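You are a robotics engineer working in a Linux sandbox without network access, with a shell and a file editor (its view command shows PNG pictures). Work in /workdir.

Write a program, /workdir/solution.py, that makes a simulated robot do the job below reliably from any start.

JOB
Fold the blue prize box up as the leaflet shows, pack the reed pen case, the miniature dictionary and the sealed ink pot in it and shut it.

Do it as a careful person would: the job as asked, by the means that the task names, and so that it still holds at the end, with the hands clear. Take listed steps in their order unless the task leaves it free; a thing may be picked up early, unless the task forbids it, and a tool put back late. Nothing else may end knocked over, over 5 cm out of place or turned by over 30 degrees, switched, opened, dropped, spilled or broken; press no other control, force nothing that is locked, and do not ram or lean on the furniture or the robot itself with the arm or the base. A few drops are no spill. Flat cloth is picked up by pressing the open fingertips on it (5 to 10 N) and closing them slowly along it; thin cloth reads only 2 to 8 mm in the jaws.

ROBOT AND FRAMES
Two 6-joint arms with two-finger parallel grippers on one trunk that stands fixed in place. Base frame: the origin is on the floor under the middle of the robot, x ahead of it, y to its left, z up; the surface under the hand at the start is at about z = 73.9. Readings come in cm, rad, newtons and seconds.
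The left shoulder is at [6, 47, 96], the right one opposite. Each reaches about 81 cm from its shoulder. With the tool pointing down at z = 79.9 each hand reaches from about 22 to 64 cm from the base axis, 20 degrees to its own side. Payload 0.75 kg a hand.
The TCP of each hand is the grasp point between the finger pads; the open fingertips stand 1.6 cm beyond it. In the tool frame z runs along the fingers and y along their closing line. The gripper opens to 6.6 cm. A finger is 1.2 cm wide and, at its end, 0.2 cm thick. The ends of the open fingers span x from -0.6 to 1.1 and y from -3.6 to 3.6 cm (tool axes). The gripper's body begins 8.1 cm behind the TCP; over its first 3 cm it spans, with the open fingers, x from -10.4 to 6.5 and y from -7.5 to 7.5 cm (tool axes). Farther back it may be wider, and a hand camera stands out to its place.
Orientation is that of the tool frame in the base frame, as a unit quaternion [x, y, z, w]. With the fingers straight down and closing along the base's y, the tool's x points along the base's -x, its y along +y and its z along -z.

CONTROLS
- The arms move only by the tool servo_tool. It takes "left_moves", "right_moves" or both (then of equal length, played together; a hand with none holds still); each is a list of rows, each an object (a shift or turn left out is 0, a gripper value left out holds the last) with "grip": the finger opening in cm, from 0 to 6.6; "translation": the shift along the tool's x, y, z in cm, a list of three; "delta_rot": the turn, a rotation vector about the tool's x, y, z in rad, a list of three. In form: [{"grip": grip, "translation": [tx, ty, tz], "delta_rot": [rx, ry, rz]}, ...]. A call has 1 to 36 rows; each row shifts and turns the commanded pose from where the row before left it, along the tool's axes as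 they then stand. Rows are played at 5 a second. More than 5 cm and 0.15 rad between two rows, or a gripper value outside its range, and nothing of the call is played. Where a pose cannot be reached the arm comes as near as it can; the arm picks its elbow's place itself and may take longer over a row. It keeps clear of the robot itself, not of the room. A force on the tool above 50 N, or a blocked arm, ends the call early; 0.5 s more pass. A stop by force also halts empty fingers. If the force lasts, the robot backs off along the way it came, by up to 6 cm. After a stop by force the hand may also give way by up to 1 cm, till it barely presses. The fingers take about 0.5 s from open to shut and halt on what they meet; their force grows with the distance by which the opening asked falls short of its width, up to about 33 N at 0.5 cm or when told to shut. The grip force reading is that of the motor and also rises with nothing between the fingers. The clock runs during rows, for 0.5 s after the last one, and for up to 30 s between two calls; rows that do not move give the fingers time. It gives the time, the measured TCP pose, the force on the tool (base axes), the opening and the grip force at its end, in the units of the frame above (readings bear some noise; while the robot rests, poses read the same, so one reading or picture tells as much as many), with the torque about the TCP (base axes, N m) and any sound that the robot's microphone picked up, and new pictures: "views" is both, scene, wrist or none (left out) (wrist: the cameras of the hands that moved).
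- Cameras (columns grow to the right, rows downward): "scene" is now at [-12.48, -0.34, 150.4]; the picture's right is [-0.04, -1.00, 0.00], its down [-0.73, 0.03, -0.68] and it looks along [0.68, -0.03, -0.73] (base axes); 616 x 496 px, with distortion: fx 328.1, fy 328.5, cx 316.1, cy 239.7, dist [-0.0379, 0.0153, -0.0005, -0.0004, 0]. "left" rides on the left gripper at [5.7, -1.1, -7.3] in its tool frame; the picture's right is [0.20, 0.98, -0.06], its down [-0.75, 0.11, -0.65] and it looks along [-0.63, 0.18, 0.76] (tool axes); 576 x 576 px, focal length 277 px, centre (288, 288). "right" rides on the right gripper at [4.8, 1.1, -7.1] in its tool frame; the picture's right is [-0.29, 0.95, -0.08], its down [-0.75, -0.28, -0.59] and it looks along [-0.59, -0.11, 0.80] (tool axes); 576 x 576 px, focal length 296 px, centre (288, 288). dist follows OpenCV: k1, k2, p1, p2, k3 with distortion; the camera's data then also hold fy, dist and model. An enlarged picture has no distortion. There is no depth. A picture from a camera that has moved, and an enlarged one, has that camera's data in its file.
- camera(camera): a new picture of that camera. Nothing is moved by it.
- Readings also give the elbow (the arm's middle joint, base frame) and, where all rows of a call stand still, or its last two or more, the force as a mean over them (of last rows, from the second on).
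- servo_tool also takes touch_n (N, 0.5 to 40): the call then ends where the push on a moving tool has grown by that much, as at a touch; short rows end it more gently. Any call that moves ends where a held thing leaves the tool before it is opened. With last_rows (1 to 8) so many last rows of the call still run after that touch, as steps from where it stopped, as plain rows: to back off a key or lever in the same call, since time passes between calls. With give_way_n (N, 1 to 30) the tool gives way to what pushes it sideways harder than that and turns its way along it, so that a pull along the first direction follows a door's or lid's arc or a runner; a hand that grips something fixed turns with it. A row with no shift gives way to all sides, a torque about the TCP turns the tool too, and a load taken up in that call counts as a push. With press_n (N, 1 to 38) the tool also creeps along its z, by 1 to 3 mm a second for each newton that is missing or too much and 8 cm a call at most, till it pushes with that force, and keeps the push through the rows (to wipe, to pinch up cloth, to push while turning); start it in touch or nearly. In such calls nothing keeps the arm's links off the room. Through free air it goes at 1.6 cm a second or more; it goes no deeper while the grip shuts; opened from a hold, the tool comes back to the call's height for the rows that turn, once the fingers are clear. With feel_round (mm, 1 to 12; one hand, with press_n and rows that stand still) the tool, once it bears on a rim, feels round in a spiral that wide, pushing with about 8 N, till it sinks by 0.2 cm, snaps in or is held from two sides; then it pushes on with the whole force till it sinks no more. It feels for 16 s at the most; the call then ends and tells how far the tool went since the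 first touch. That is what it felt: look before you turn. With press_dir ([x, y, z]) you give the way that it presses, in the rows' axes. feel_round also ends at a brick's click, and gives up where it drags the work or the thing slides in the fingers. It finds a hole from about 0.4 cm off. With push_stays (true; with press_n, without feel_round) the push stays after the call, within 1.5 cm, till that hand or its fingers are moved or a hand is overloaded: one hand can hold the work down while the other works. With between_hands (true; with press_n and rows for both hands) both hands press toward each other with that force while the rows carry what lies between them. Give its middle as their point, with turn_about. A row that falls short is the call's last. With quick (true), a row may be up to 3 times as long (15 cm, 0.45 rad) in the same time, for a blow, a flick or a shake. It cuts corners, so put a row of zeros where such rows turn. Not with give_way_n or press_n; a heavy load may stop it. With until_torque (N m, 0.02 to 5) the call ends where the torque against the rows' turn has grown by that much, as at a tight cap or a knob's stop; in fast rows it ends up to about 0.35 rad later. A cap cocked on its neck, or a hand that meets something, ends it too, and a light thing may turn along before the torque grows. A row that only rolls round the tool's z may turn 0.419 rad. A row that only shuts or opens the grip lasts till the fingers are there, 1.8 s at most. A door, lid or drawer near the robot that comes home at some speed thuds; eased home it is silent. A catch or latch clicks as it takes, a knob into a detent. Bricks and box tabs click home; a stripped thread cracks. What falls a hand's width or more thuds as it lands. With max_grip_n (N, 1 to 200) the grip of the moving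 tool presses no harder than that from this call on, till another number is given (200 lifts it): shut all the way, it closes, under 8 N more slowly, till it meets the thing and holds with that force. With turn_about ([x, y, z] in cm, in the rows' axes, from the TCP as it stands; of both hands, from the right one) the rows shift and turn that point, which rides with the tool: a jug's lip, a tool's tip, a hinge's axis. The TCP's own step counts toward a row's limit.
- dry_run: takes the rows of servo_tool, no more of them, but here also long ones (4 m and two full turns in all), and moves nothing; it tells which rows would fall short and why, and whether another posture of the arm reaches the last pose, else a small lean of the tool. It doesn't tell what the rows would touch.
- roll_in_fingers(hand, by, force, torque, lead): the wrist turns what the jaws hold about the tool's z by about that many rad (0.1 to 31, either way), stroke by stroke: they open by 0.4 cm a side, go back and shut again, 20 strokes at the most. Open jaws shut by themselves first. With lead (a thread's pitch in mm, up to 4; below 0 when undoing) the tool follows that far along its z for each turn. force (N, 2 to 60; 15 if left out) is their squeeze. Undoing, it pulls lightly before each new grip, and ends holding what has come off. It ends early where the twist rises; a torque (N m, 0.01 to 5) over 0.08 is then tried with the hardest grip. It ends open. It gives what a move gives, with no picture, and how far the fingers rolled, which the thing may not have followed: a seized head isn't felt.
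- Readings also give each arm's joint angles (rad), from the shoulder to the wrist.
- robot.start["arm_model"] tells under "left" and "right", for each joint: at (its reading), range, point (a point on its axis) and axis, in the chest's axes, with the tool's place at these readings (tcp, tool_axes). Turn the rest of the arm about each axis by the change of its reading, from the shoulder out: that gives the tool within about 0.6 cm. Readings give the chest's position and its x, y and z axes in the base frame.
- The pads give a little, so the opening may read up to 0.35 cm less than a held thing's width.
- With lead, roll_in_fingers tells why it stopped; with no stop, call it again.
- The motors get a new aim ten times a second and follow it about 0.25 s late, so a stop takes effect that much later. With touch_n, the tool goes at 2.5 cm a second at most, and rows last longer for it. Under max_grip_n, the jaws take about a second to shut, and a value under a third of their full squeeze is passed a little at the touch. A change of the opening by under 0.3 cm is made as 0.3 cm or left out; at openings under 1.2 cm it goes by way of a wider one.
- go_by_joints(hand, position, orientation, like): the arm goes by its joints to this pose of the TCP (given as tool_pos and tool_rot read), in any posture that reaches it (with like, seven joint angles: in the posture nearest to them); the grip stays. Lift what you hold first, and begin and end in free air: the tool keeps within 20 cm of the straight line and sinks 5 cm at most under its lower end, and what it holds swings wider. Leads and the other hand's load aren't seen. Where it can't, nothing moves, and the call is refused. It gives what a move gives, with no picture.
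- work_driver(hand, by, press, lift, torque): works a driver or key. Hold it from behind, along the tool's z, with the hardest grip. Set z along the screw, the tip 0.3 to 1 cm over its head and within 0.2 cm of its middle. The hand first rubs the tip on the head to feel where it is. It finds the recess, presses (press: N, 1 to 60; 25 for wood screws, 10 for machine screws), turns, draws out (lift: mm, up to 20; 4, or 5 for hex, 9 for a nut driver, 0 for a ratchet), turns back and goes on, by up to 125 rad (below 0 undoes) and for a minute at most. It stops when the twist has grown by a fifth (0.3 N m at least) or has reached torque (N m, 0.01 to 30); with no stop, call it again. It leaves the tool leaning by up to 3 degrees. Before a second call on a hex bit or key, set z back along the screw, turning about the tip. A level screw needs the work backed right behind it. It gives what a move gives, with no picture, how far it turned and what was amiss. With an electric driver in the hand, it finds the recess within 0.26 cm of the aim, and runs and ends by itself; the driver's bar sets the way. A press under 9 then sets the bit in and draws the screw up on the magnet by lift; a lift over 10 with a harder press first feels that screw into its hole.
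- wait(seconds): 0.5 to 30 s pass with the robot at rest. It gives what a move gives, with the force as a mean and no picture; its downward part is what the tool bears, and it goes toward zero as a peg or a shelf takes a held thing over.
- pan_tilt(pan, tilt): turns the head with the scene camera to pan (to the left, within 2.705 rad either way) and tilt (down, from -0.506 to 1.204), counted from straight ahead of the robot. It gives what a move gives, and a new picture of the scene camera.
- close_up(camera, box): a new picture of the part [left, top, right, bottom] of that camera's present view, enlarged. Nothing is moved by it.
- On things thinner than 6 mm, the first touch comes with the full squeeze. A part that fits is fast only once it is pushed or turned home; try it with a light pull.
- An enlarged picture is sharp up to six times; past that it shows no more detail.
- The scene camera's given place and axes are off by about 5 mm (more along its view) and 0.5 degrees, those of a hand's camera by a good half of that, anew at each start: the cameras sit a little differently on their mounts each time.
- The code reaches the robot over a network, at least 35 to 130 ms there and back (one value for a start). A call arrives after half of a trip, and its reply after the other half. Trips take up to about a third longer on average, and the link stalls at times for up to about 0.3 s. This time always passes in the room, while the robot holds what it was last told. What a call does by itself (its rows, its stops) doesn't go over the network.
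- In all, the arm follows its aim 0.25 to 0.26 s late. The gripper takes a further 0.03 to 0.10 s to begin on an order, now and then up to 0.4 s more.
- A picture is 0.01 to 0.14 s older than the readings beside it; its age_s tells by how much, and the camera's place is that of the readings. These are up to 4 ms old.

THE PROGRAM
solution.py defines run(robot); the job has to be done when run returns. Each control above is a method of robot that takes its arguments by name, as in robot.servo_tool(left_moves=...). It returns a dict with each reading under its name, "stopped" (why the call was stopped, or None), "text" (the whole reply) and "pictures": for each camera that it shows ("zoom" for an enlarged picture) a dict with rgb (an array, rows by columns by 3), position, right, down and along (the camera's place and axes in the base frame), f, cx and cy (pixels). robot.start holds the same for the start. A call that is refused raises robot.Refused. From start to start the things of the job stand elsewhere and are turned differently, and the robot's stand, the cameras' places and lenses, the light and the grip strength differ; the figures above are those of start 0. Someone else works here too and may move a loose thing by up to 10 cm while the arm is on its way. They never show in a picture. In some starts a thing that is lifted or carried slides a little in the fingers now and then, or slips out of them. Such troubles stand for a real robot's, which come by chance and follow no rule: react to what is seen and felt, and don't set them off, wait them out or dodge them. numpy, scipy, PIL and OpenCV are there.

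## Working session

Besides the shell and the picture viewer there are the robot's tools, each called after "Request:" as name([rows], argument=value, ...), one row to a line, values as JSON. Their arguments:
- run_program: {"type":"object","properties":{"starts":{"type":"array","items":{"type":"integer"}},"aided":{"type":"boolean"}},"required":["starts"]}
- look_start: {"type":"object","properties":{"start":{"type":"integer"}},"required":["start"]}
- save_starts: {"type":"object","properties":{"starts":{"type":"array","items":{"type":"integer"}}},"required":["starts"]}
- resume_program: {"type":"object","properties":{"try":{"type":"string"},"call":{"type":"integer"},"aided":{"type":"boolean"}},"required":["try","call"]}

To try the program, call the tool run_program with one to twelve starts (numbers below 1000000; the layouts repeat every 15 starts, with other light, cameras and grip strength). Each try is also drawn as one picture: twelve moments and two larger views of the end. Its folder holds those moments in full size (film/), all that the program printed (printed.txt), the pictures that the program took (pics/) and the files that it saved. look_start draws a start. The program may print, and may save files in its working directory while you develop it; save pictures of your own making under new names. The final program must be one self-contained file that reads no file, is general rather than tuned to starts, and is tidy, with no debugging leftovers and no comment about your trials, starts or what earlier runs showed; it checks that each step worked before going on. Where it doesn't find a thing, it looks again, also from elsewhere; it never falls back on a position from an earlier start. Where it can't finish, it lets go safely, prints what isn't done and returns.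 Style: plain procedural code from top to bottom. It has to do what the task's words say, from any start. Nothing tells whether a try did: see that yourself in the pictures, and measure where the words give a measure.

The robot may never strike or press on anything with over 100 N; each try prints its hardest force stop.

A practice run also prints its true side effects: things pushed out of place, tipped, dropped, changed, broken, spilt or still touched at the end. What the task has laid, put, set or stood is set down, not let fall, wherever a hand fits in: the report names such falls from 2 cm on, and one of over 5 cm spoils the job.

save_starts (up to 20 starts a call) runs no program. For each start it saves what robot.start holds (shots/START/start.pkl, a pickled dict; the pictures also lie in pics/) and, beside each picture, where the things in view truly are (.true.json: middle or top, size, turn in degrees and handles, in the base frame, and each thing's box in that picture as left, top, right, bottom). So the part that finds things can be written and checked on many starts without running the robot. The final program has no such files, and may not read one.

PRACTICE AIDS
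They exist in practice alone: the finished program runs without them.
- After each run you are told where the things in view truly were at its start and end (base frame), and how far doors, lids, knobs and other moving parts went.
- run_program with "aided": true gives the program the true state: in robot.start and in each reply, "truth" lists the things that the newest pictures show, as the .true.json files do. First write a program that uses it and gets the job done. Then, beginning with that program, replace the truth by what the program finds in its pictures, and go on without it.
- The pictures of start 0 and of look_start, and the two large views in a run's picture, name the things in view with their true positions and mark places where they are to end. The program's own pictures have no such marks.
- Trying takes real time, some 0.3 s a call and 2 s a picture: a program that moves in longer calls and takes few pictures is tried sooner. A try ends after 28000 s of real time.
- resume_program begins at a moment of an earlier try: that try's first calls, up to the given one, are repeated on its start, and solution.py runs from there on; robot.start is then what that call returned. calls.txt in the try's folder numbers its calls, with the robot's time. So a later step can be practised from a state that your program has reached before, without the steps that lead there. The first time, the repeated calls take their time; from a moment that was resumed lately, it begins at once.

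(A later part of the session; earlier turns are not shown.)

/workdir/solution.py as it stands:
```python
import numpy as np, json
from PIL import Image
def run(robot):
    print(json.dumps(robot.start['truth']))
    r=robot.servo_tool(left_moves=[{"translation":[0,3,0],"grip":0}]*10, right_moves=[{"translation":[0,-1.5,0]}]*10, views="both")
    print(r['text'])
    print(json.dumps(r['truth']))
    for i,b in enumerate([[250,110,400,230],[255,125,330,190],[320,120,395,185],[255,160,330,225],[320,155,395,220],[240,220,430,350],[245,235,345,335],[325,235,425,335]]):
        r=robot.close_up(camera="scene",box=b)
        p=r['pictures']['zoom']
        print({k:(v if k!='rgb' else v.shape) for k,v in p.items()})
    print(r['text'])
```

```bash
cd /workdir; ls -R runs/002_start0 | head -60; cat runs/002_start0/calls.txt; python3 -c "
from PIL import Image
import glob
fs=sorted(glob.glob('runs/002_start0/pics/*zoom.png'))
print(fs)
W=Image.new('RGB',(616*2,500*2))
for i in range(4): W.paste(Image.open(fs[1+i]),((i%2)*616,(i//2)*500))
W.save('view/a.png')
W=Image.new('RGB',(616*2,500*2))
for i,j in enumerate([0,5,6,7]): W.paste(Image.open(fs[j]),((i%2)*616,(i//2)*500))
W.save('view/b.png')
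"
```

```text
runs/002_start0:
calls.txt
film
film.png
pics
printed.txt
solution.py

runs/002_start0/film:
00_0s.png
01_0s.png
02_0s.png
03_3s.png
04_3s.png
05_3s.png
06_3s.png
07_3s.png
08_3s.png
09_3s.png
10_3s.png
11_3s.png

runs/002_start0/pics:
000_left.json
000_left.png
000_right.json
000_right.png
000_scene.json
000_scene.png
001_left.json
001_left.png
001_right.json
001_right.png
001_scene.json
001_scene.png
002_zoom.json
002_zoom.png
003_zoom.json
003_zoom.png
004_zoom.json
004_zoom.png
005_zoom.json
005_zoom.png
006_zoom.json
006_zoom.png
007_zoom.json
007_zoom.png
008_zoom.json
008_zoom.png
009_zoom.json
009_zoom.png
1 2.6 s servo_tool
2 2.7 s close_up
3 2.8 s close_up
4 2.8 s close_up
5 2.9 s close_up
6 3.0 s close_up
7 3.1 s close_up
8 3.2 s close_up
9 3.3 s close_up
['runs/002_start0/pics/002_zoom.png', 'runs/002_start0/pics/003_zoom.png', 'runs/002_start0/pics/004_zoom.png', 'runs/002_start0/pics/005_zoom.png', 'runs/002_start0/pics/006_zoom.png', 'runs/002_start0/pics/007_zoom.png', 'runs/002_start0/pics/008_zoom.png', 'runs/002_start0/pics/009_zoom.png']
```

View /workdir/view/a.png

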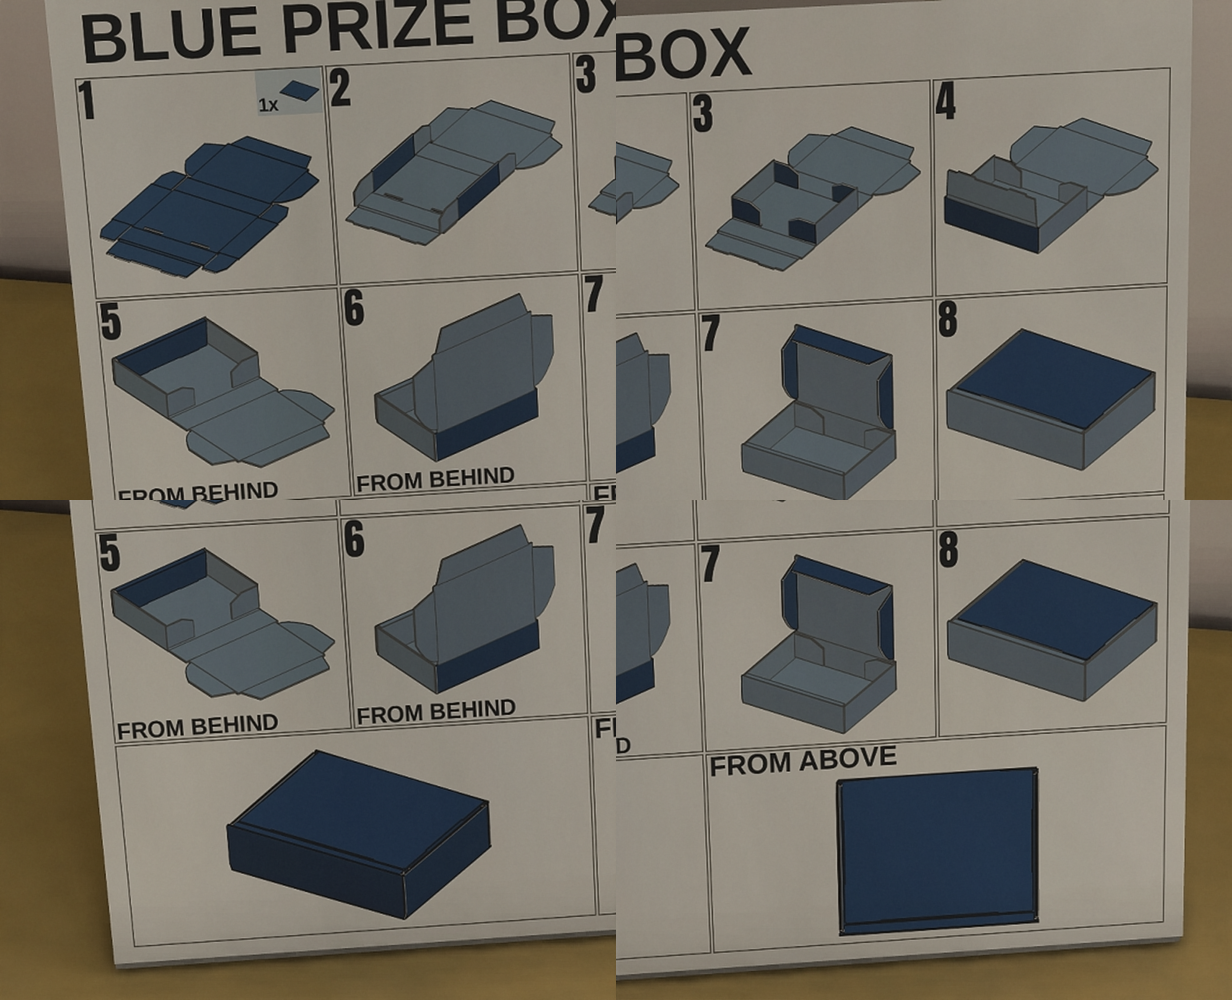

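View /workdir/view/b.png

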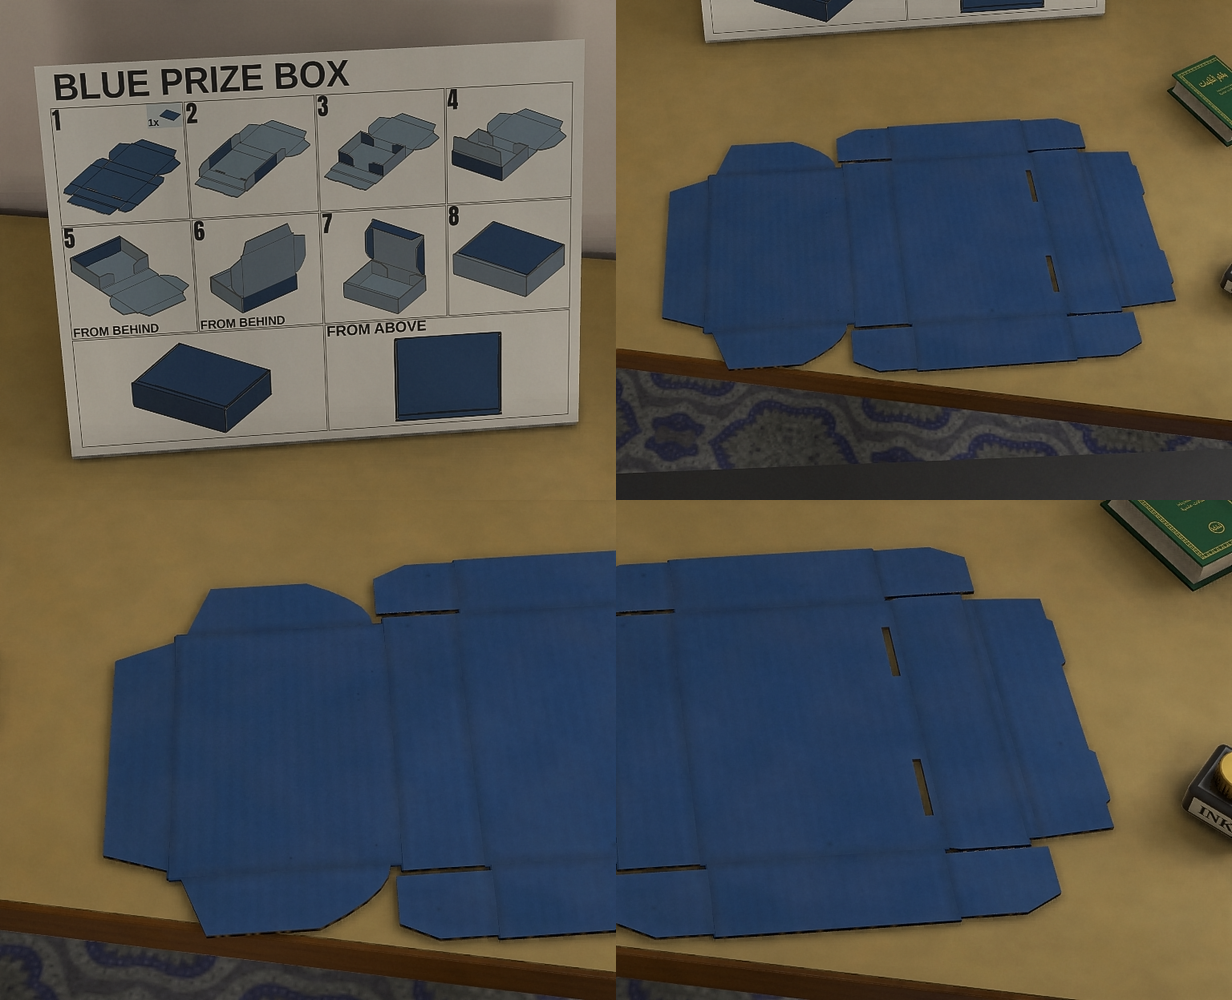

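View /workdir/runs/002_start0/film.png

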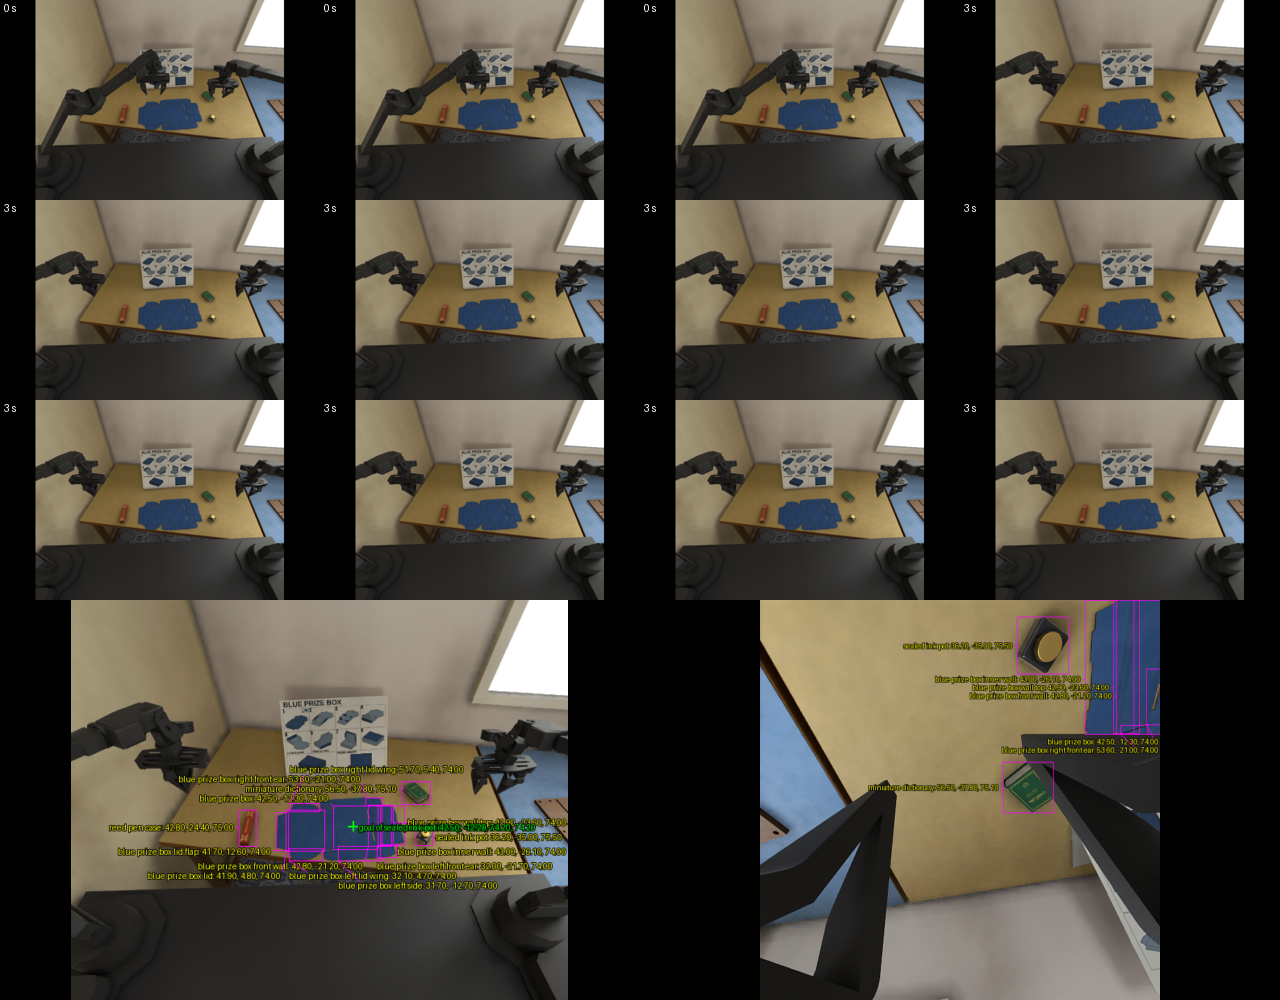

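```bash
cd /workdir; mkdir -p dev
cat > dev/base0.py <<'EOF'
import numpy as np, json
from scipy.spatial.transform import Rotation as Rot
np.set_printoptions(precision=2,suppress=True,linewidth=200)
S={}
def begin(robot):
    S['robot']=robot; S['last']=robot.start
    S['cmd']={h:meas(h) for h in('left','right')}
def meas(h):
    r=S['last']; return np.array(r[h+'_tool_pos'],float), Rot.from_quat(r[h+'_tool_rot']).as_matrix()
def frame(z,y):
    z=np.array(z,float); z/=np.linalg.norm(z); y=np.array(y,float); y-=z*(y@z); y/=np.linalg.norm(y)
    return np.stack([np.cross(y,z),y,z],1)
def rows_to(h,way,step=3.0,turn=0.12,grip=None):
    p,R=S['cmd'][h]; rows=[]
    for q,Q in way:
        q=np.array(q,float)
        w=Rot.from_matrix(R.T@Q).as_rotvec()
        n=int(max(1,np.ceil(np.linalg.norm(q-p)/step),np.ceil(np.linalg.norm(w)/turn)))
        d=(q-p)/n
        for i in range(n):
            row={'translation':list(R.T@d),'delta_rot':list(w/n)}
            if grip is not None: row['grip']=grip
            rows.append(row); p=p+d; R=R@Rot.from_rotvec(w/n).as_matrix()
    S['cmd'][h]=(p,R)
    return rows
def go(h,way,step=3.0,turn=0.12,grip=None,**kw):
    rows=rows_to(h,way,step,turn,grip)
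    for i in range(0,len(rows),36):
        k=dict(kw)
        if i+36<len(rows): k.pop('views',None)
        r=S['robot'].servo_tool(**{h+'_moves':rows[i:i+36]},**k); S['last']=r
        if r['stopped']: print('STOP',r['stopped']); break
    return r
def rep(h,tag=''):
    p,R=S['cmd'][h]; q,Q=meas(h); r=S['last']
    print(tag,h,'t',r['time_s'],'cmd',p,'err',q-p,'rot',np.degrees(Rot.from_matrix(Q@R.T).as_rotvec()),'F',r[h+'_wrist_force'],'w',r[h+'_width'])
def proj(c,P):
    d=np.array(P,float)-c['position']; x=d@c['right']/(d@c['along']); y=d@c['down']/(d@c['along'])
    return np.array([c['cx']+c['f']*x,c['cy']+c['f']*y])
def zoom(P,half=10):
    c=S['robot'].start['pictures']['scene']; u=proj(c,P); s=half*c['f']/np.linalg.norm(np.array(P)-c['position'])
    return S['robot'].close_up(camera='scene',box=[int(u[0]-s),int(u[1]-s*.8),int(u[0]+s),int(u[1]+s*.8)])
EOF
cat dev/base0.py - > solution.py <<'EOF'
def run(robot):
    begin(robot)
    D=frame([0,0,-1],[0,1,0])
    go('left',[([35,30,100],D)]); rep('left')
    go('right',[([35,-10,100],D)]); rep('right')
    for i in range(3):
        go('right',[([35,-10,100],D)]); rep('right','still')
    zoom([35,-10,104],12)
    for i in range(8):
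        go('right',[([35,-10+0.1*(i+1),100],D)]); rep('right','y')
    for i in range(8):
        go('right',[([35,-9.2,100+0.2*(i+1)],D)]); rep('right','z')
    c=robot.start['pictures']['scene']
    P=np.array([28,0,112.]); a=P-c['position']; a/=np.linalg.norm(a)
    R1=frame([0,1,0],np.cross(a,[0,-1,0])); 
    if R1[2,0]<0: R1=frame([0,1,0],-R1[:,1])
    go('right',[(P,R1)]); rep('right'); zoom(P-[0,5,0],10);  print(S['last']['right_joint angles'])
    go('right',[(P,R1)],grip=0,views='wrist'); rep('right'); zoom(P-[0,5,0],10)
    R2=R1@Rot.from_rotvec([0,0,np.pi/2]).as_matrix()
    go('right',[(P,R2)],grip=0); rep('right'); zoom(P-[0,5,0],10); zoom(P-[0,10,0],20)
    R2=R1@Rot.from_rotvec([0,0,-np.pi/2]).as_matrix()
    go('right',[(P,R1),(P,R2)],grip=0); rep('right'); zoom(P-[0,10,0],20)
    print(S['last']['text'])
EOF
cat > dev/sheet.py <<'EOF'
import sys,glob
from PIL import Image, ImageDraw
# usage: sheet.py out cols scale files...
out,cols,sc=sys.argv[1],int(sys.argv[2]),float(sys.argv[3]); fs=sys.argv[4:]
ims=[Image.open(f).convert('RGB') for f in fs]
w=int(max(i.width for i in ims)*sc); h=int(max(i.height for i in ims)*sc)
W=Image.new('RGB',(w*cols,h*((len(ims)+cols-1)//cols)))
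for k,i in enumerate(ims):
    i=i.resize((int(i.width*sc),int(i.height*sc)),Image.LANCZOS).point(lambda v:int(255*(v/255)**0.7))
    ImageDraw.Draw(i).text((3,3),fs[k].split('/')[-1],fill=(255,255,0))
    W.paste(i,((k%cols)*w,(k//cols)*h))
W.save(out)
EOF
```

```text
(no output)
```

Request:
run_program(starts=[0])

```text
start 0: the program ran to its end; ended at 35 s after 31 calls; force stops 0; side effects: none; picture: runs/003_start0/film.png
truly, at the start (base frame, cm): blue prize box middle [42.5, -12.3, 74.0], turned 2.0 degrees; reed pen case middle [42.8, 24.4, 75.0], turned -2.0 degrees; blue prize box inside top [42.5, -12.2, 74.2], turned 2.0 degrees; miniature dictionary middle [56.5, -37.8, 75.1], turned -62.0 degrees; sealed ink pot middle [36.2, -35.0, 75.5], turned -133.0 degrees; blue prize box inner wall middle [43.0, -26.1, 74.0], turned to 0.0 degrees (shut 90.0, open 0.0); blue prize box wall top middle [42.9, -23.6, 74.0], turned to -0.0 degrees (shut 90.0, open 0.0); blue prize box left front ear middle [32.0, -21.7, 74.0], turned to -0.0 degrees (shut 90.0, open 0.0); blue prize box front wall middle [42.8, -21.2, 74.0], turned to -0.0 degrees (shut 90.0, open 0.0); blue prize box left lid wing middle [32.1, 4.7, 74.0], turned to 0.0 degrees (shut 90.0, open 0.0); blue prize box lid middle [41.9, 4.8, 74.0], turned to -0.0 degrees (shut 90.0, open 0.0); blue prize box left back ear middle [31.4, -3.9, 74.0], turned to 0.0 degrees (shut 90.0, open 0.0); blue prize box back wall middle [42.2, -3.5, 74.0], turned to -0.0 degrees (shut 90.0, open 0.0); blue prize box left side middle [31.7, -12.7, 74.0], turned to 0.0 degrees (shut 90.0, open 0.0); blue prize box lid flap middle [41.7, 12.6, 74.0], turned to 0.0 degrees (shut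 90.0, open 0.0); blue prize box right front ear middle [53.6, -21.0, 74.0], turned to -0.0 degrees (shut 90.0, open 0.0)
truly, at the end (base frame, cm): blue prize box middle [42.5, -12.3, 74.0], turned 2.0 degrees; reed pen case middle [42.8, 24.4, 75.0], turned -2.0 degrees; blue prize box inside top [42.5, -12.2, 74.2], turned 2.0 degrees; miniature dictionary middle [56.5, -37.8, 75.1], turned -62.0 degrees; sealed ink pot middle [36.2, -35.0, 75.5], turned -133.0 degrees; blue prize box lid flap middle [41.7, 12.6, 74.0], turned to 0.0 degrees (shut 90.0, open 0.0); blue prize box left lid wing middle [32.1, 4.7, 74.0], turned to 0.0 degrees (shut 90.0, open 0.0); blue prize box left back ear middle [31.4, -3.9, 74.0], turned to 0.0 degrees (shut 90.0, open 0.0); blue prize box lid middle [41.9, 4.8, 74.0], turned to -0.0 degrees (shut 90.0, open 0.0); blue prize box left side middle [31.7, -12.7, 74.0], turned to 0.0 degrees (shut 90.0, open 0.0); blue prize box back wall middle [42.2, -3.5, 74.0], turned to -0.0 degrees (shut 90.0, open 0.0); blue prize box right lid wing middle [51.7, 5.4, 74.0], turned to 0.0 degrees (shut 90.0, open 0.0); blue prize box left front ear middle [32.0, -21.7, 74.0], turned to -0.0 degrees (shut 90.0, open 0.0); blue prize box right back ear middle [53.0, -3.2, 74.0], turned to 0.0 degrees (shut 90.0, open 0.0); blue prize box front wall middle [42.8, -21.2, 74.0], turned to -0.0 degrees (shut 90.0, open 0.0)
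truly, parts that move: blue prize box inner wall turns from 90 (shut) to 0 (open) degrees: 0 at the start, 0 to 0 on the way, 0 at the end; blue prize box wall top turns from 90 (shut) to 0 (open) degrees: -0 at the start, -0 to -0 on the way, -0 at the end; blue prize box left front ear turns from 90 (shut) to 0 (open) degrees: -0 at the start, -0 to -0 on the way, -0 at the end; blue prize box front wall turns from 90 (shut) to 0 (open) degrees: -0 at the start, -0 to -0 on the way, -0 at the end; blue prize box left lid wing turns from 90 (shut) to 0 (open) degrees: 0 at the start, 0 to 0 on the way, 0 at the end; blue prize box lid turns from 90 (shut) to 0 (open) degrees: -0 at the start, -0 to -0 on the way, -0 at the end; blue prize box left back ear turns from 90 (shut) to 0 (open) degrees: 0 at the start, 0 to 0 on the way, 0 at the end; blue prize box back wall turns from 90 (shut) to 0 (open) degrees: -0 at the start, -0 to -0 on the way, -0 at the end
-0.34  0.15] rot [ 0.   -0.46 -0.11] F [-6.9, -8.2, -4.4] w 6.59
y right t 12.7 cmd [ 35.   -9.3 100. ] err [-0.09 -0.3   0.09] rot [ 0.   -0.46 -0.11] F [-5.8, -8.3, -3.9] w 6.59
y right t 13.5 cmd [ 35.   -9.2 100. ] err [-0.12 -0.25  0.07] rot [ 0.   -0.46 -0.11] F [-6.1, -8.0, -3.8] w 6.59
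z right t 14.2 cmd [ 35.   -9.2 100.2] err [-0.08 -0.23  0.04] rot [ 0.   -0.46 -0.11] F [-6.1, -8.7, -4.0] w 6.59
z right t 15.0 cmd [ 35.   -9.2 100.4] err [-0.07 -0.16  0.05] rot [ 0.11 -0.46 -0.11] F [-7.2, -8.6, -3.4] w 6.59
z right t 15.8 cmd [ 35.   -9.2 100.6] err [-0.04 -0.13  0.09] rot [ 0.   -0.46 -0.11] F [-6.0, -8.0, -4.7] w 6.59
z right t 16.6 cmd [ 35.   -9.2 100.8] err [-0.03 -0.15  0.  ] rot [-0.11 -0.34 -0.11] F [-5.7, -7.5, -3.9] w 6.59
z right t 17.4 cmd [ 35.   -9.2 101. ] err [-0.1  -0.13 -0.01] rot [-0.11 -0.34 -0.11] F [-5.9, -7.9, -4.9] w 6.59
z right t 18.1 cmd [ 35.   -9.2 101.2] err [-0.14 -0.16 -0.16] rot [-0.23 -0.34 -0.11] F [-5.8, -7.9, -4.5] w 6.59
z right t 18.9 cmd [ 35.   -9.2 101.4] err [-0.12 -0.14 -0.18] rot [-0.11 -0.34 -0.11] F [-5.9, -7.7, -3.5] w 6.59
z right t 19.7 cmd [ 35.   -9.2 101.6] err [-0.11 -0.11 -0.08] rot [-0.11 -0.34 -0.11] F [-5.5, -7.7, -4.3] w 6.59
 right t 23.3 cmd [ 28.   0. 112.] err [ 0.2   0.29 -0.96] rot [-1.7   0.02  0.33] F [3.9, 5.2, 0.0] w 6.59
[0.887, 0.089, 0.0, 1.958, 2.047, 0.798, 0.099]
 right t 24.6 cmd [ 28.   0. 112.] err [ 0.14  0.25 -1.03] rot [-1.31  0.02 -0.  ] F [1.6, 2.9, -0.8] w 0.0
 right t 28.2 cmd [ 28.   0. 112.] err [ 0.17  0.25 -0.92] rot [-1.09 -0.31  0.06] F [3.5, 4.5, -0.2] w 0.0
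 right t 34.6 cmd [ 28.   0. 112.] err [ 0.03  0.23 -1.11] rot [-1.33  0.85  0.22] F [1.0, 3.8, -1.3] w 0.0
time_s: 34.6
left_tool_pos: [35.04, 30.1, 99.77]
left_tool_rot: [-0.002, 1.0, -0.001, -0.006]
left_wrist_force: [5.8, -3.7, 1.5]
left_ft_torque: [0.13, 0.13, -0.04]
left_width: 6.59
left_grasp_force: 0.1
left_joint angles: [0.522, -0.049, 0.0, 1.838, 0.009, 1.363, 0.524]
left_elbow: [9.89, 44.79, 126.29]
right_tool_pos: [28.03, 0.23, 110.89]
right_tool_rot: [-0.279, 0.659, 0.645, 0.27]
right_wrist_force: [1.0, 3.8, -1.3]
right_ft_torque: [-0.01, 0.04, -0.04]
right_width: 0.0
right_grasp_force: 26.1
right_joint angles: [0.89, 0.089, 0.0, 1.969, 2.065, 0.803, -1.477]
right_elbow: [11.41, -40.28, 125.39]
right joints allow a turn about the tool's z of: [4.538, -1.571]
chest position: [0.0, -0.01, 96.0]
chest axes: [[1.0, 0.0, 0.0], [0.0, 1.0, 0.0], [0.0, 0.0, 1.0]]
head pan, tilt: [-0.042, 0.817]
```

```bash
cd /workdir; head -12 runs/003_start0/printed.txt; python3 dev/sheet.py view/a.png 3 1 runs/003_start0/pics/*zoom.png;  ls runs/003_start0/pics/
```

```text
 left t 2.6 cmd [ 35.  30. 100.] err [ 0.05  0.   -0.22] rot [-0.11  0.69  0.23] F [6.5, -4.5, 2.3] w 6.59
 right t 4.8 cmd [ 35. -10. 100.] err [-0.25 -0.59  0.22] rot [-0.34  0.    0.11] F [-6.4, -7.5, -2.4] w 6.59
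still right t 5.5 cmd [ 35. -10. 100.] err [-0.27 -0.55  0.22] rot [-0.34 -0.23 -0.11] F [-4.5, -5.3, -0.7] w 6.59
still right t 6.3 cmd [ 35. -10. 100.] err [-0.27 -0.55  0.22] rot [-0.34 -0.23 -0.11] F [-3.6, -6.3, -1.0] w 6.59
still right t 7.1 cmd [ 35. -10. 100.] err [-0.27 -0.55  0.22] rot [-0.34 -0.23 -0.11] F [-5.0, -6.2, -1.4] w 6.59
y right t 8.0 cmd [ 35.   -9.9 100. ] err [-0.22 -0.5   0.23] rot [-0.23 -0.23 -0.11] F [-5.8, -8.4, -2.5] w 6.59
y right t 8.7 cmd [ 35.   -9.8 100. ] err [-0.19 -0.34  0.22] rot [ 0.   -0.34 -0.11] F [-5.9, -8.3, -3.2] w 6.59
y right t 9.5 cmd [ 35.   -9.7 100. ] err [-0.19 -0.31  0.15] rot [ 0.   -0.46 -0.11] F [-5.1, -7.8, -2.7] w 6.59
y right t 10.3 cmd [ 35.   -9.6 100. ] err [-0.18 -0.29  0.15] rot [ 0.   -0.46 -0.11] F [-6.9, -8.4, -3.7] w 6.59
y right t 11.1 cmd [ 35.   -9.5 100. ] err [-0.15 -0.27  0.17] rot [ 0.   -0.46 -0.11] F [-6.0, -8.1, -4.0] w 6.59
y right t 11.8 cmd [ 35.   -9.4 100. ] err [-0.12 -0.34  0.15] rot [ 0.   -0.46 -0.11] F [-6.9, -8.2, -4.4] w 6.59
y right t 12.7 cmd [ 35.   -9.3 100. ] err [-0.09 -0.3   0.09] rot [ 0.   -0.46 -0.11] F [-5.8, -8.3, -3.9] w 6.59
000_left.json
000_left.png
000_right.json
000_right.png
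000_scene.json
000_scene.png
007_zoom.json
007_zoom.png
028_zoom.json
028_zoom.png
029_right.json
029_right.png
030_zoom.json
030_zoom.png
032_zoom.json
032_zoom.png
034_zoom.json
034_zoom.png
037_zoom.json
037_zoom.png
```

View /workdir/view/a.png

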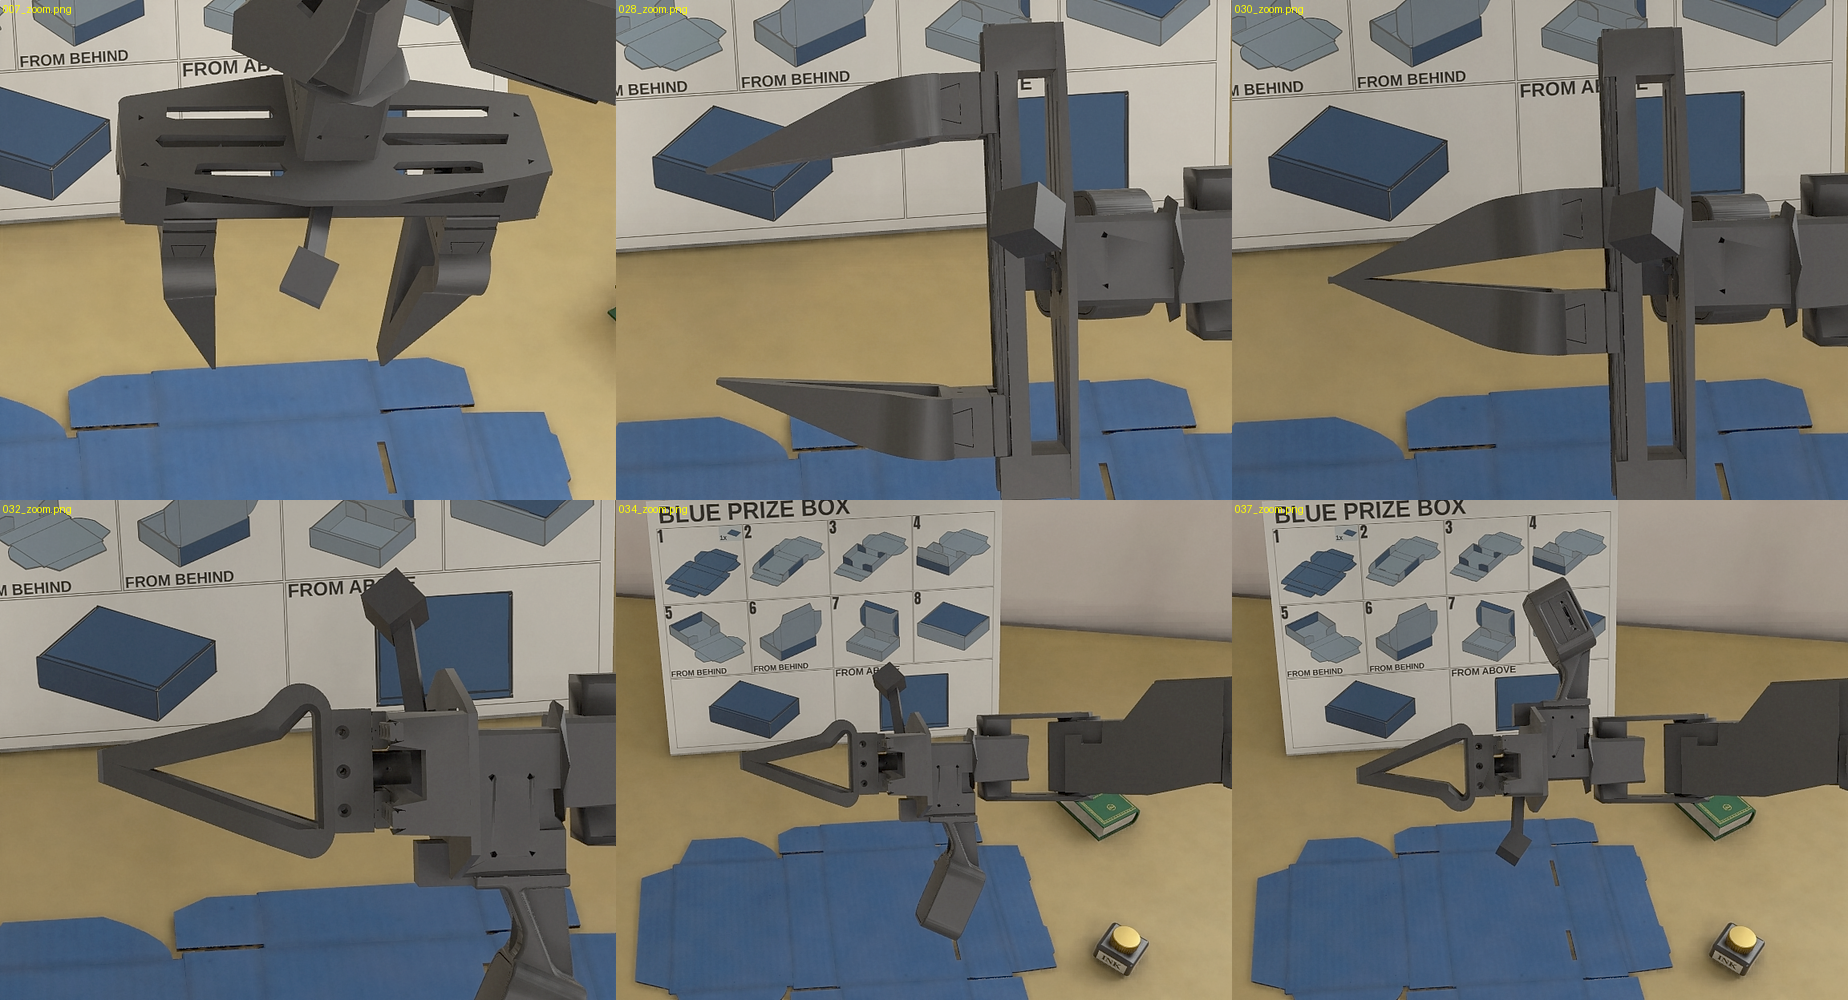

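```bash
cd /workdir; cat > dev/geo1.py <<'EOF'
import json,pickle,numpy as np,cv2,collections
from PIL import Image
np.set_printoptions(precision=2,suppress=True,linewidth=200)
acc=collections.defaultdict(list)
for i in range(15):
    th={}
    for c in ['scene','left','right']:
        for t in json.load(open(f'shots/{i}/pics/000_{c}.true.json'))['things']: th[t['name'].replace('blue prize box','').strip()]=t
    c=np.array(th['']['centre'])
    pts=[np.array(th[n]['centre']) for n in ['inner wall','wall top','front wall','','back wall','lid','lid flap'] if n in th]
    d=pts[-1]-pts[0]; a=np.arctan2(-d[0],d[1]); R=np.array([[np.cos(a),np.sin(a),0],[-np.sin(a),np.cos(a),0],[0,0,1]])
    if i==0: a0=a;c0=c
    for n,t in th.items():
        if 'pivot' in t:
            acc[n].append(np.r_[R@(t['pivot']-c),R@(t['centre']-c),R@(t.get('handles',[t['centre']])[0]-c)])
for n,v in acc.items(): print(f'{n:18s}',len(v),np.mean(v,0),np.std(v,0).max().round(2))
out=np.zeros((900,1500,3),np.uint8)
U,V=np.meshgrid(15-np.arange(900)/30,30-np.arange(1500)/30,indexing='ij')
for k in ['008','009']:
    cam=json.load(open(f'runs/002_start0/pics/{k}_zoom.json')); im=np.array(Image.open(f'runs/002_start0/pics/{k}_zoom.png').convert('RGB'))
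    P=np.stack([c0[0]+U*np.cos(a0)-V*np.sin(a0),c0[1]+U*np.sin(a0)+V*np.cos(a0),74.15+0*U],-1)-cam['position']
    x=cam['cx']+cam['f']*(P@cam['right'])/(P@cam['along']); y=cam['cy']+cam['f']*(P@cam['down'])/(P@cam['along'])
    w=cv2.remap(im,x.astype('f4'),y.astype('f4'),cv2.INTER_CUBIC); m=(x>2)&(x<613)&(y>2)&(y<497)
    out[m]=w[m]
out=(255*(out/255)**0.6).astype('u1')
for u in range(-15,16):
    for v in range(-20,31):
        cv2.circle(out,((30-v)*30,(15-u)*30),2 if (u%5==0 and v%5==0) else 1,(255,255,255) if (u%5==0 or v%5==0) else (255,0,0),-1)
for v in range(-15,30,5): cv2.putText(out,str(v),((30-v)*30,20),0,0.5,(0,0,0))
for u in range(-10,15,5): cv2.putText(out,str(u),(5,(15-u)*30),0,0.5,(0,0,0))
Image.fromarray(out).save('view/a.png')
EOF
python3 dev/geo1.py
```

```text
inner wall         15 [ -0.01 -11.64   0.    -0.   -13.76   0.     0.   -15.06   0.  ] 0.04
wall top           15 [  0.   -10.97   0.    -0.   -11.3    0.    -0.   -11.3    0.  ] 0.04
left front ear     14 [-10.86  -6.33   0.   -10.82  -9.05   0.    -9.92 -11.12   0.  ] 0.05
front wall         14 [-0.01 -6.65  0.   -0.02 -8.84  0.   -0.02 -8.84  0.  ] 0.04
left lid wing      15 [ -8.22  17.13   0.    -9.81  17.41   0.   -10.9   18.36   0.  ] 0.05
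lid                15 [ 0.   10.94  0.   -0.01 17.12  0.   -0.01 17.12  0.  ] 0.05
left back ear      14 [-10.87   6.31   0.   -10.8    8.77   0.    -9.93  10.57   0.  ] 0.06
back wall          15 [0.   6.66 0.   0.01 8.83 0.   0.01 8.83 0.  ] 0.04
left side          15 [ -8.64   0.     0.   -10.81  -0.01   0.   -10.81  -0.01   0.  ] 0.05
lid flap           14 [ 0.01 23.25  0.   -0.   24.97  0.   -0.01 25.96  0.  ] 0.06
right front ear    11 [ 10.88  -6.33   0.    10.79  -9.05   0.    10.36 -11.12   0.  ] 0.05
right lid wing     5 [ 8.23 17.16  0.    9.82 17.39  0.   10.91 18.36  0.  ] 0.06
right back ear     2 [10.95  6.33  0.   10.81  8.79  0.   10.44 10.62  0.  ] 0.08
right side         1 [ 8.71 -0.07  0.   10.83 -0.05  0.   10.83 -0.05  0.  ] 0.0
```

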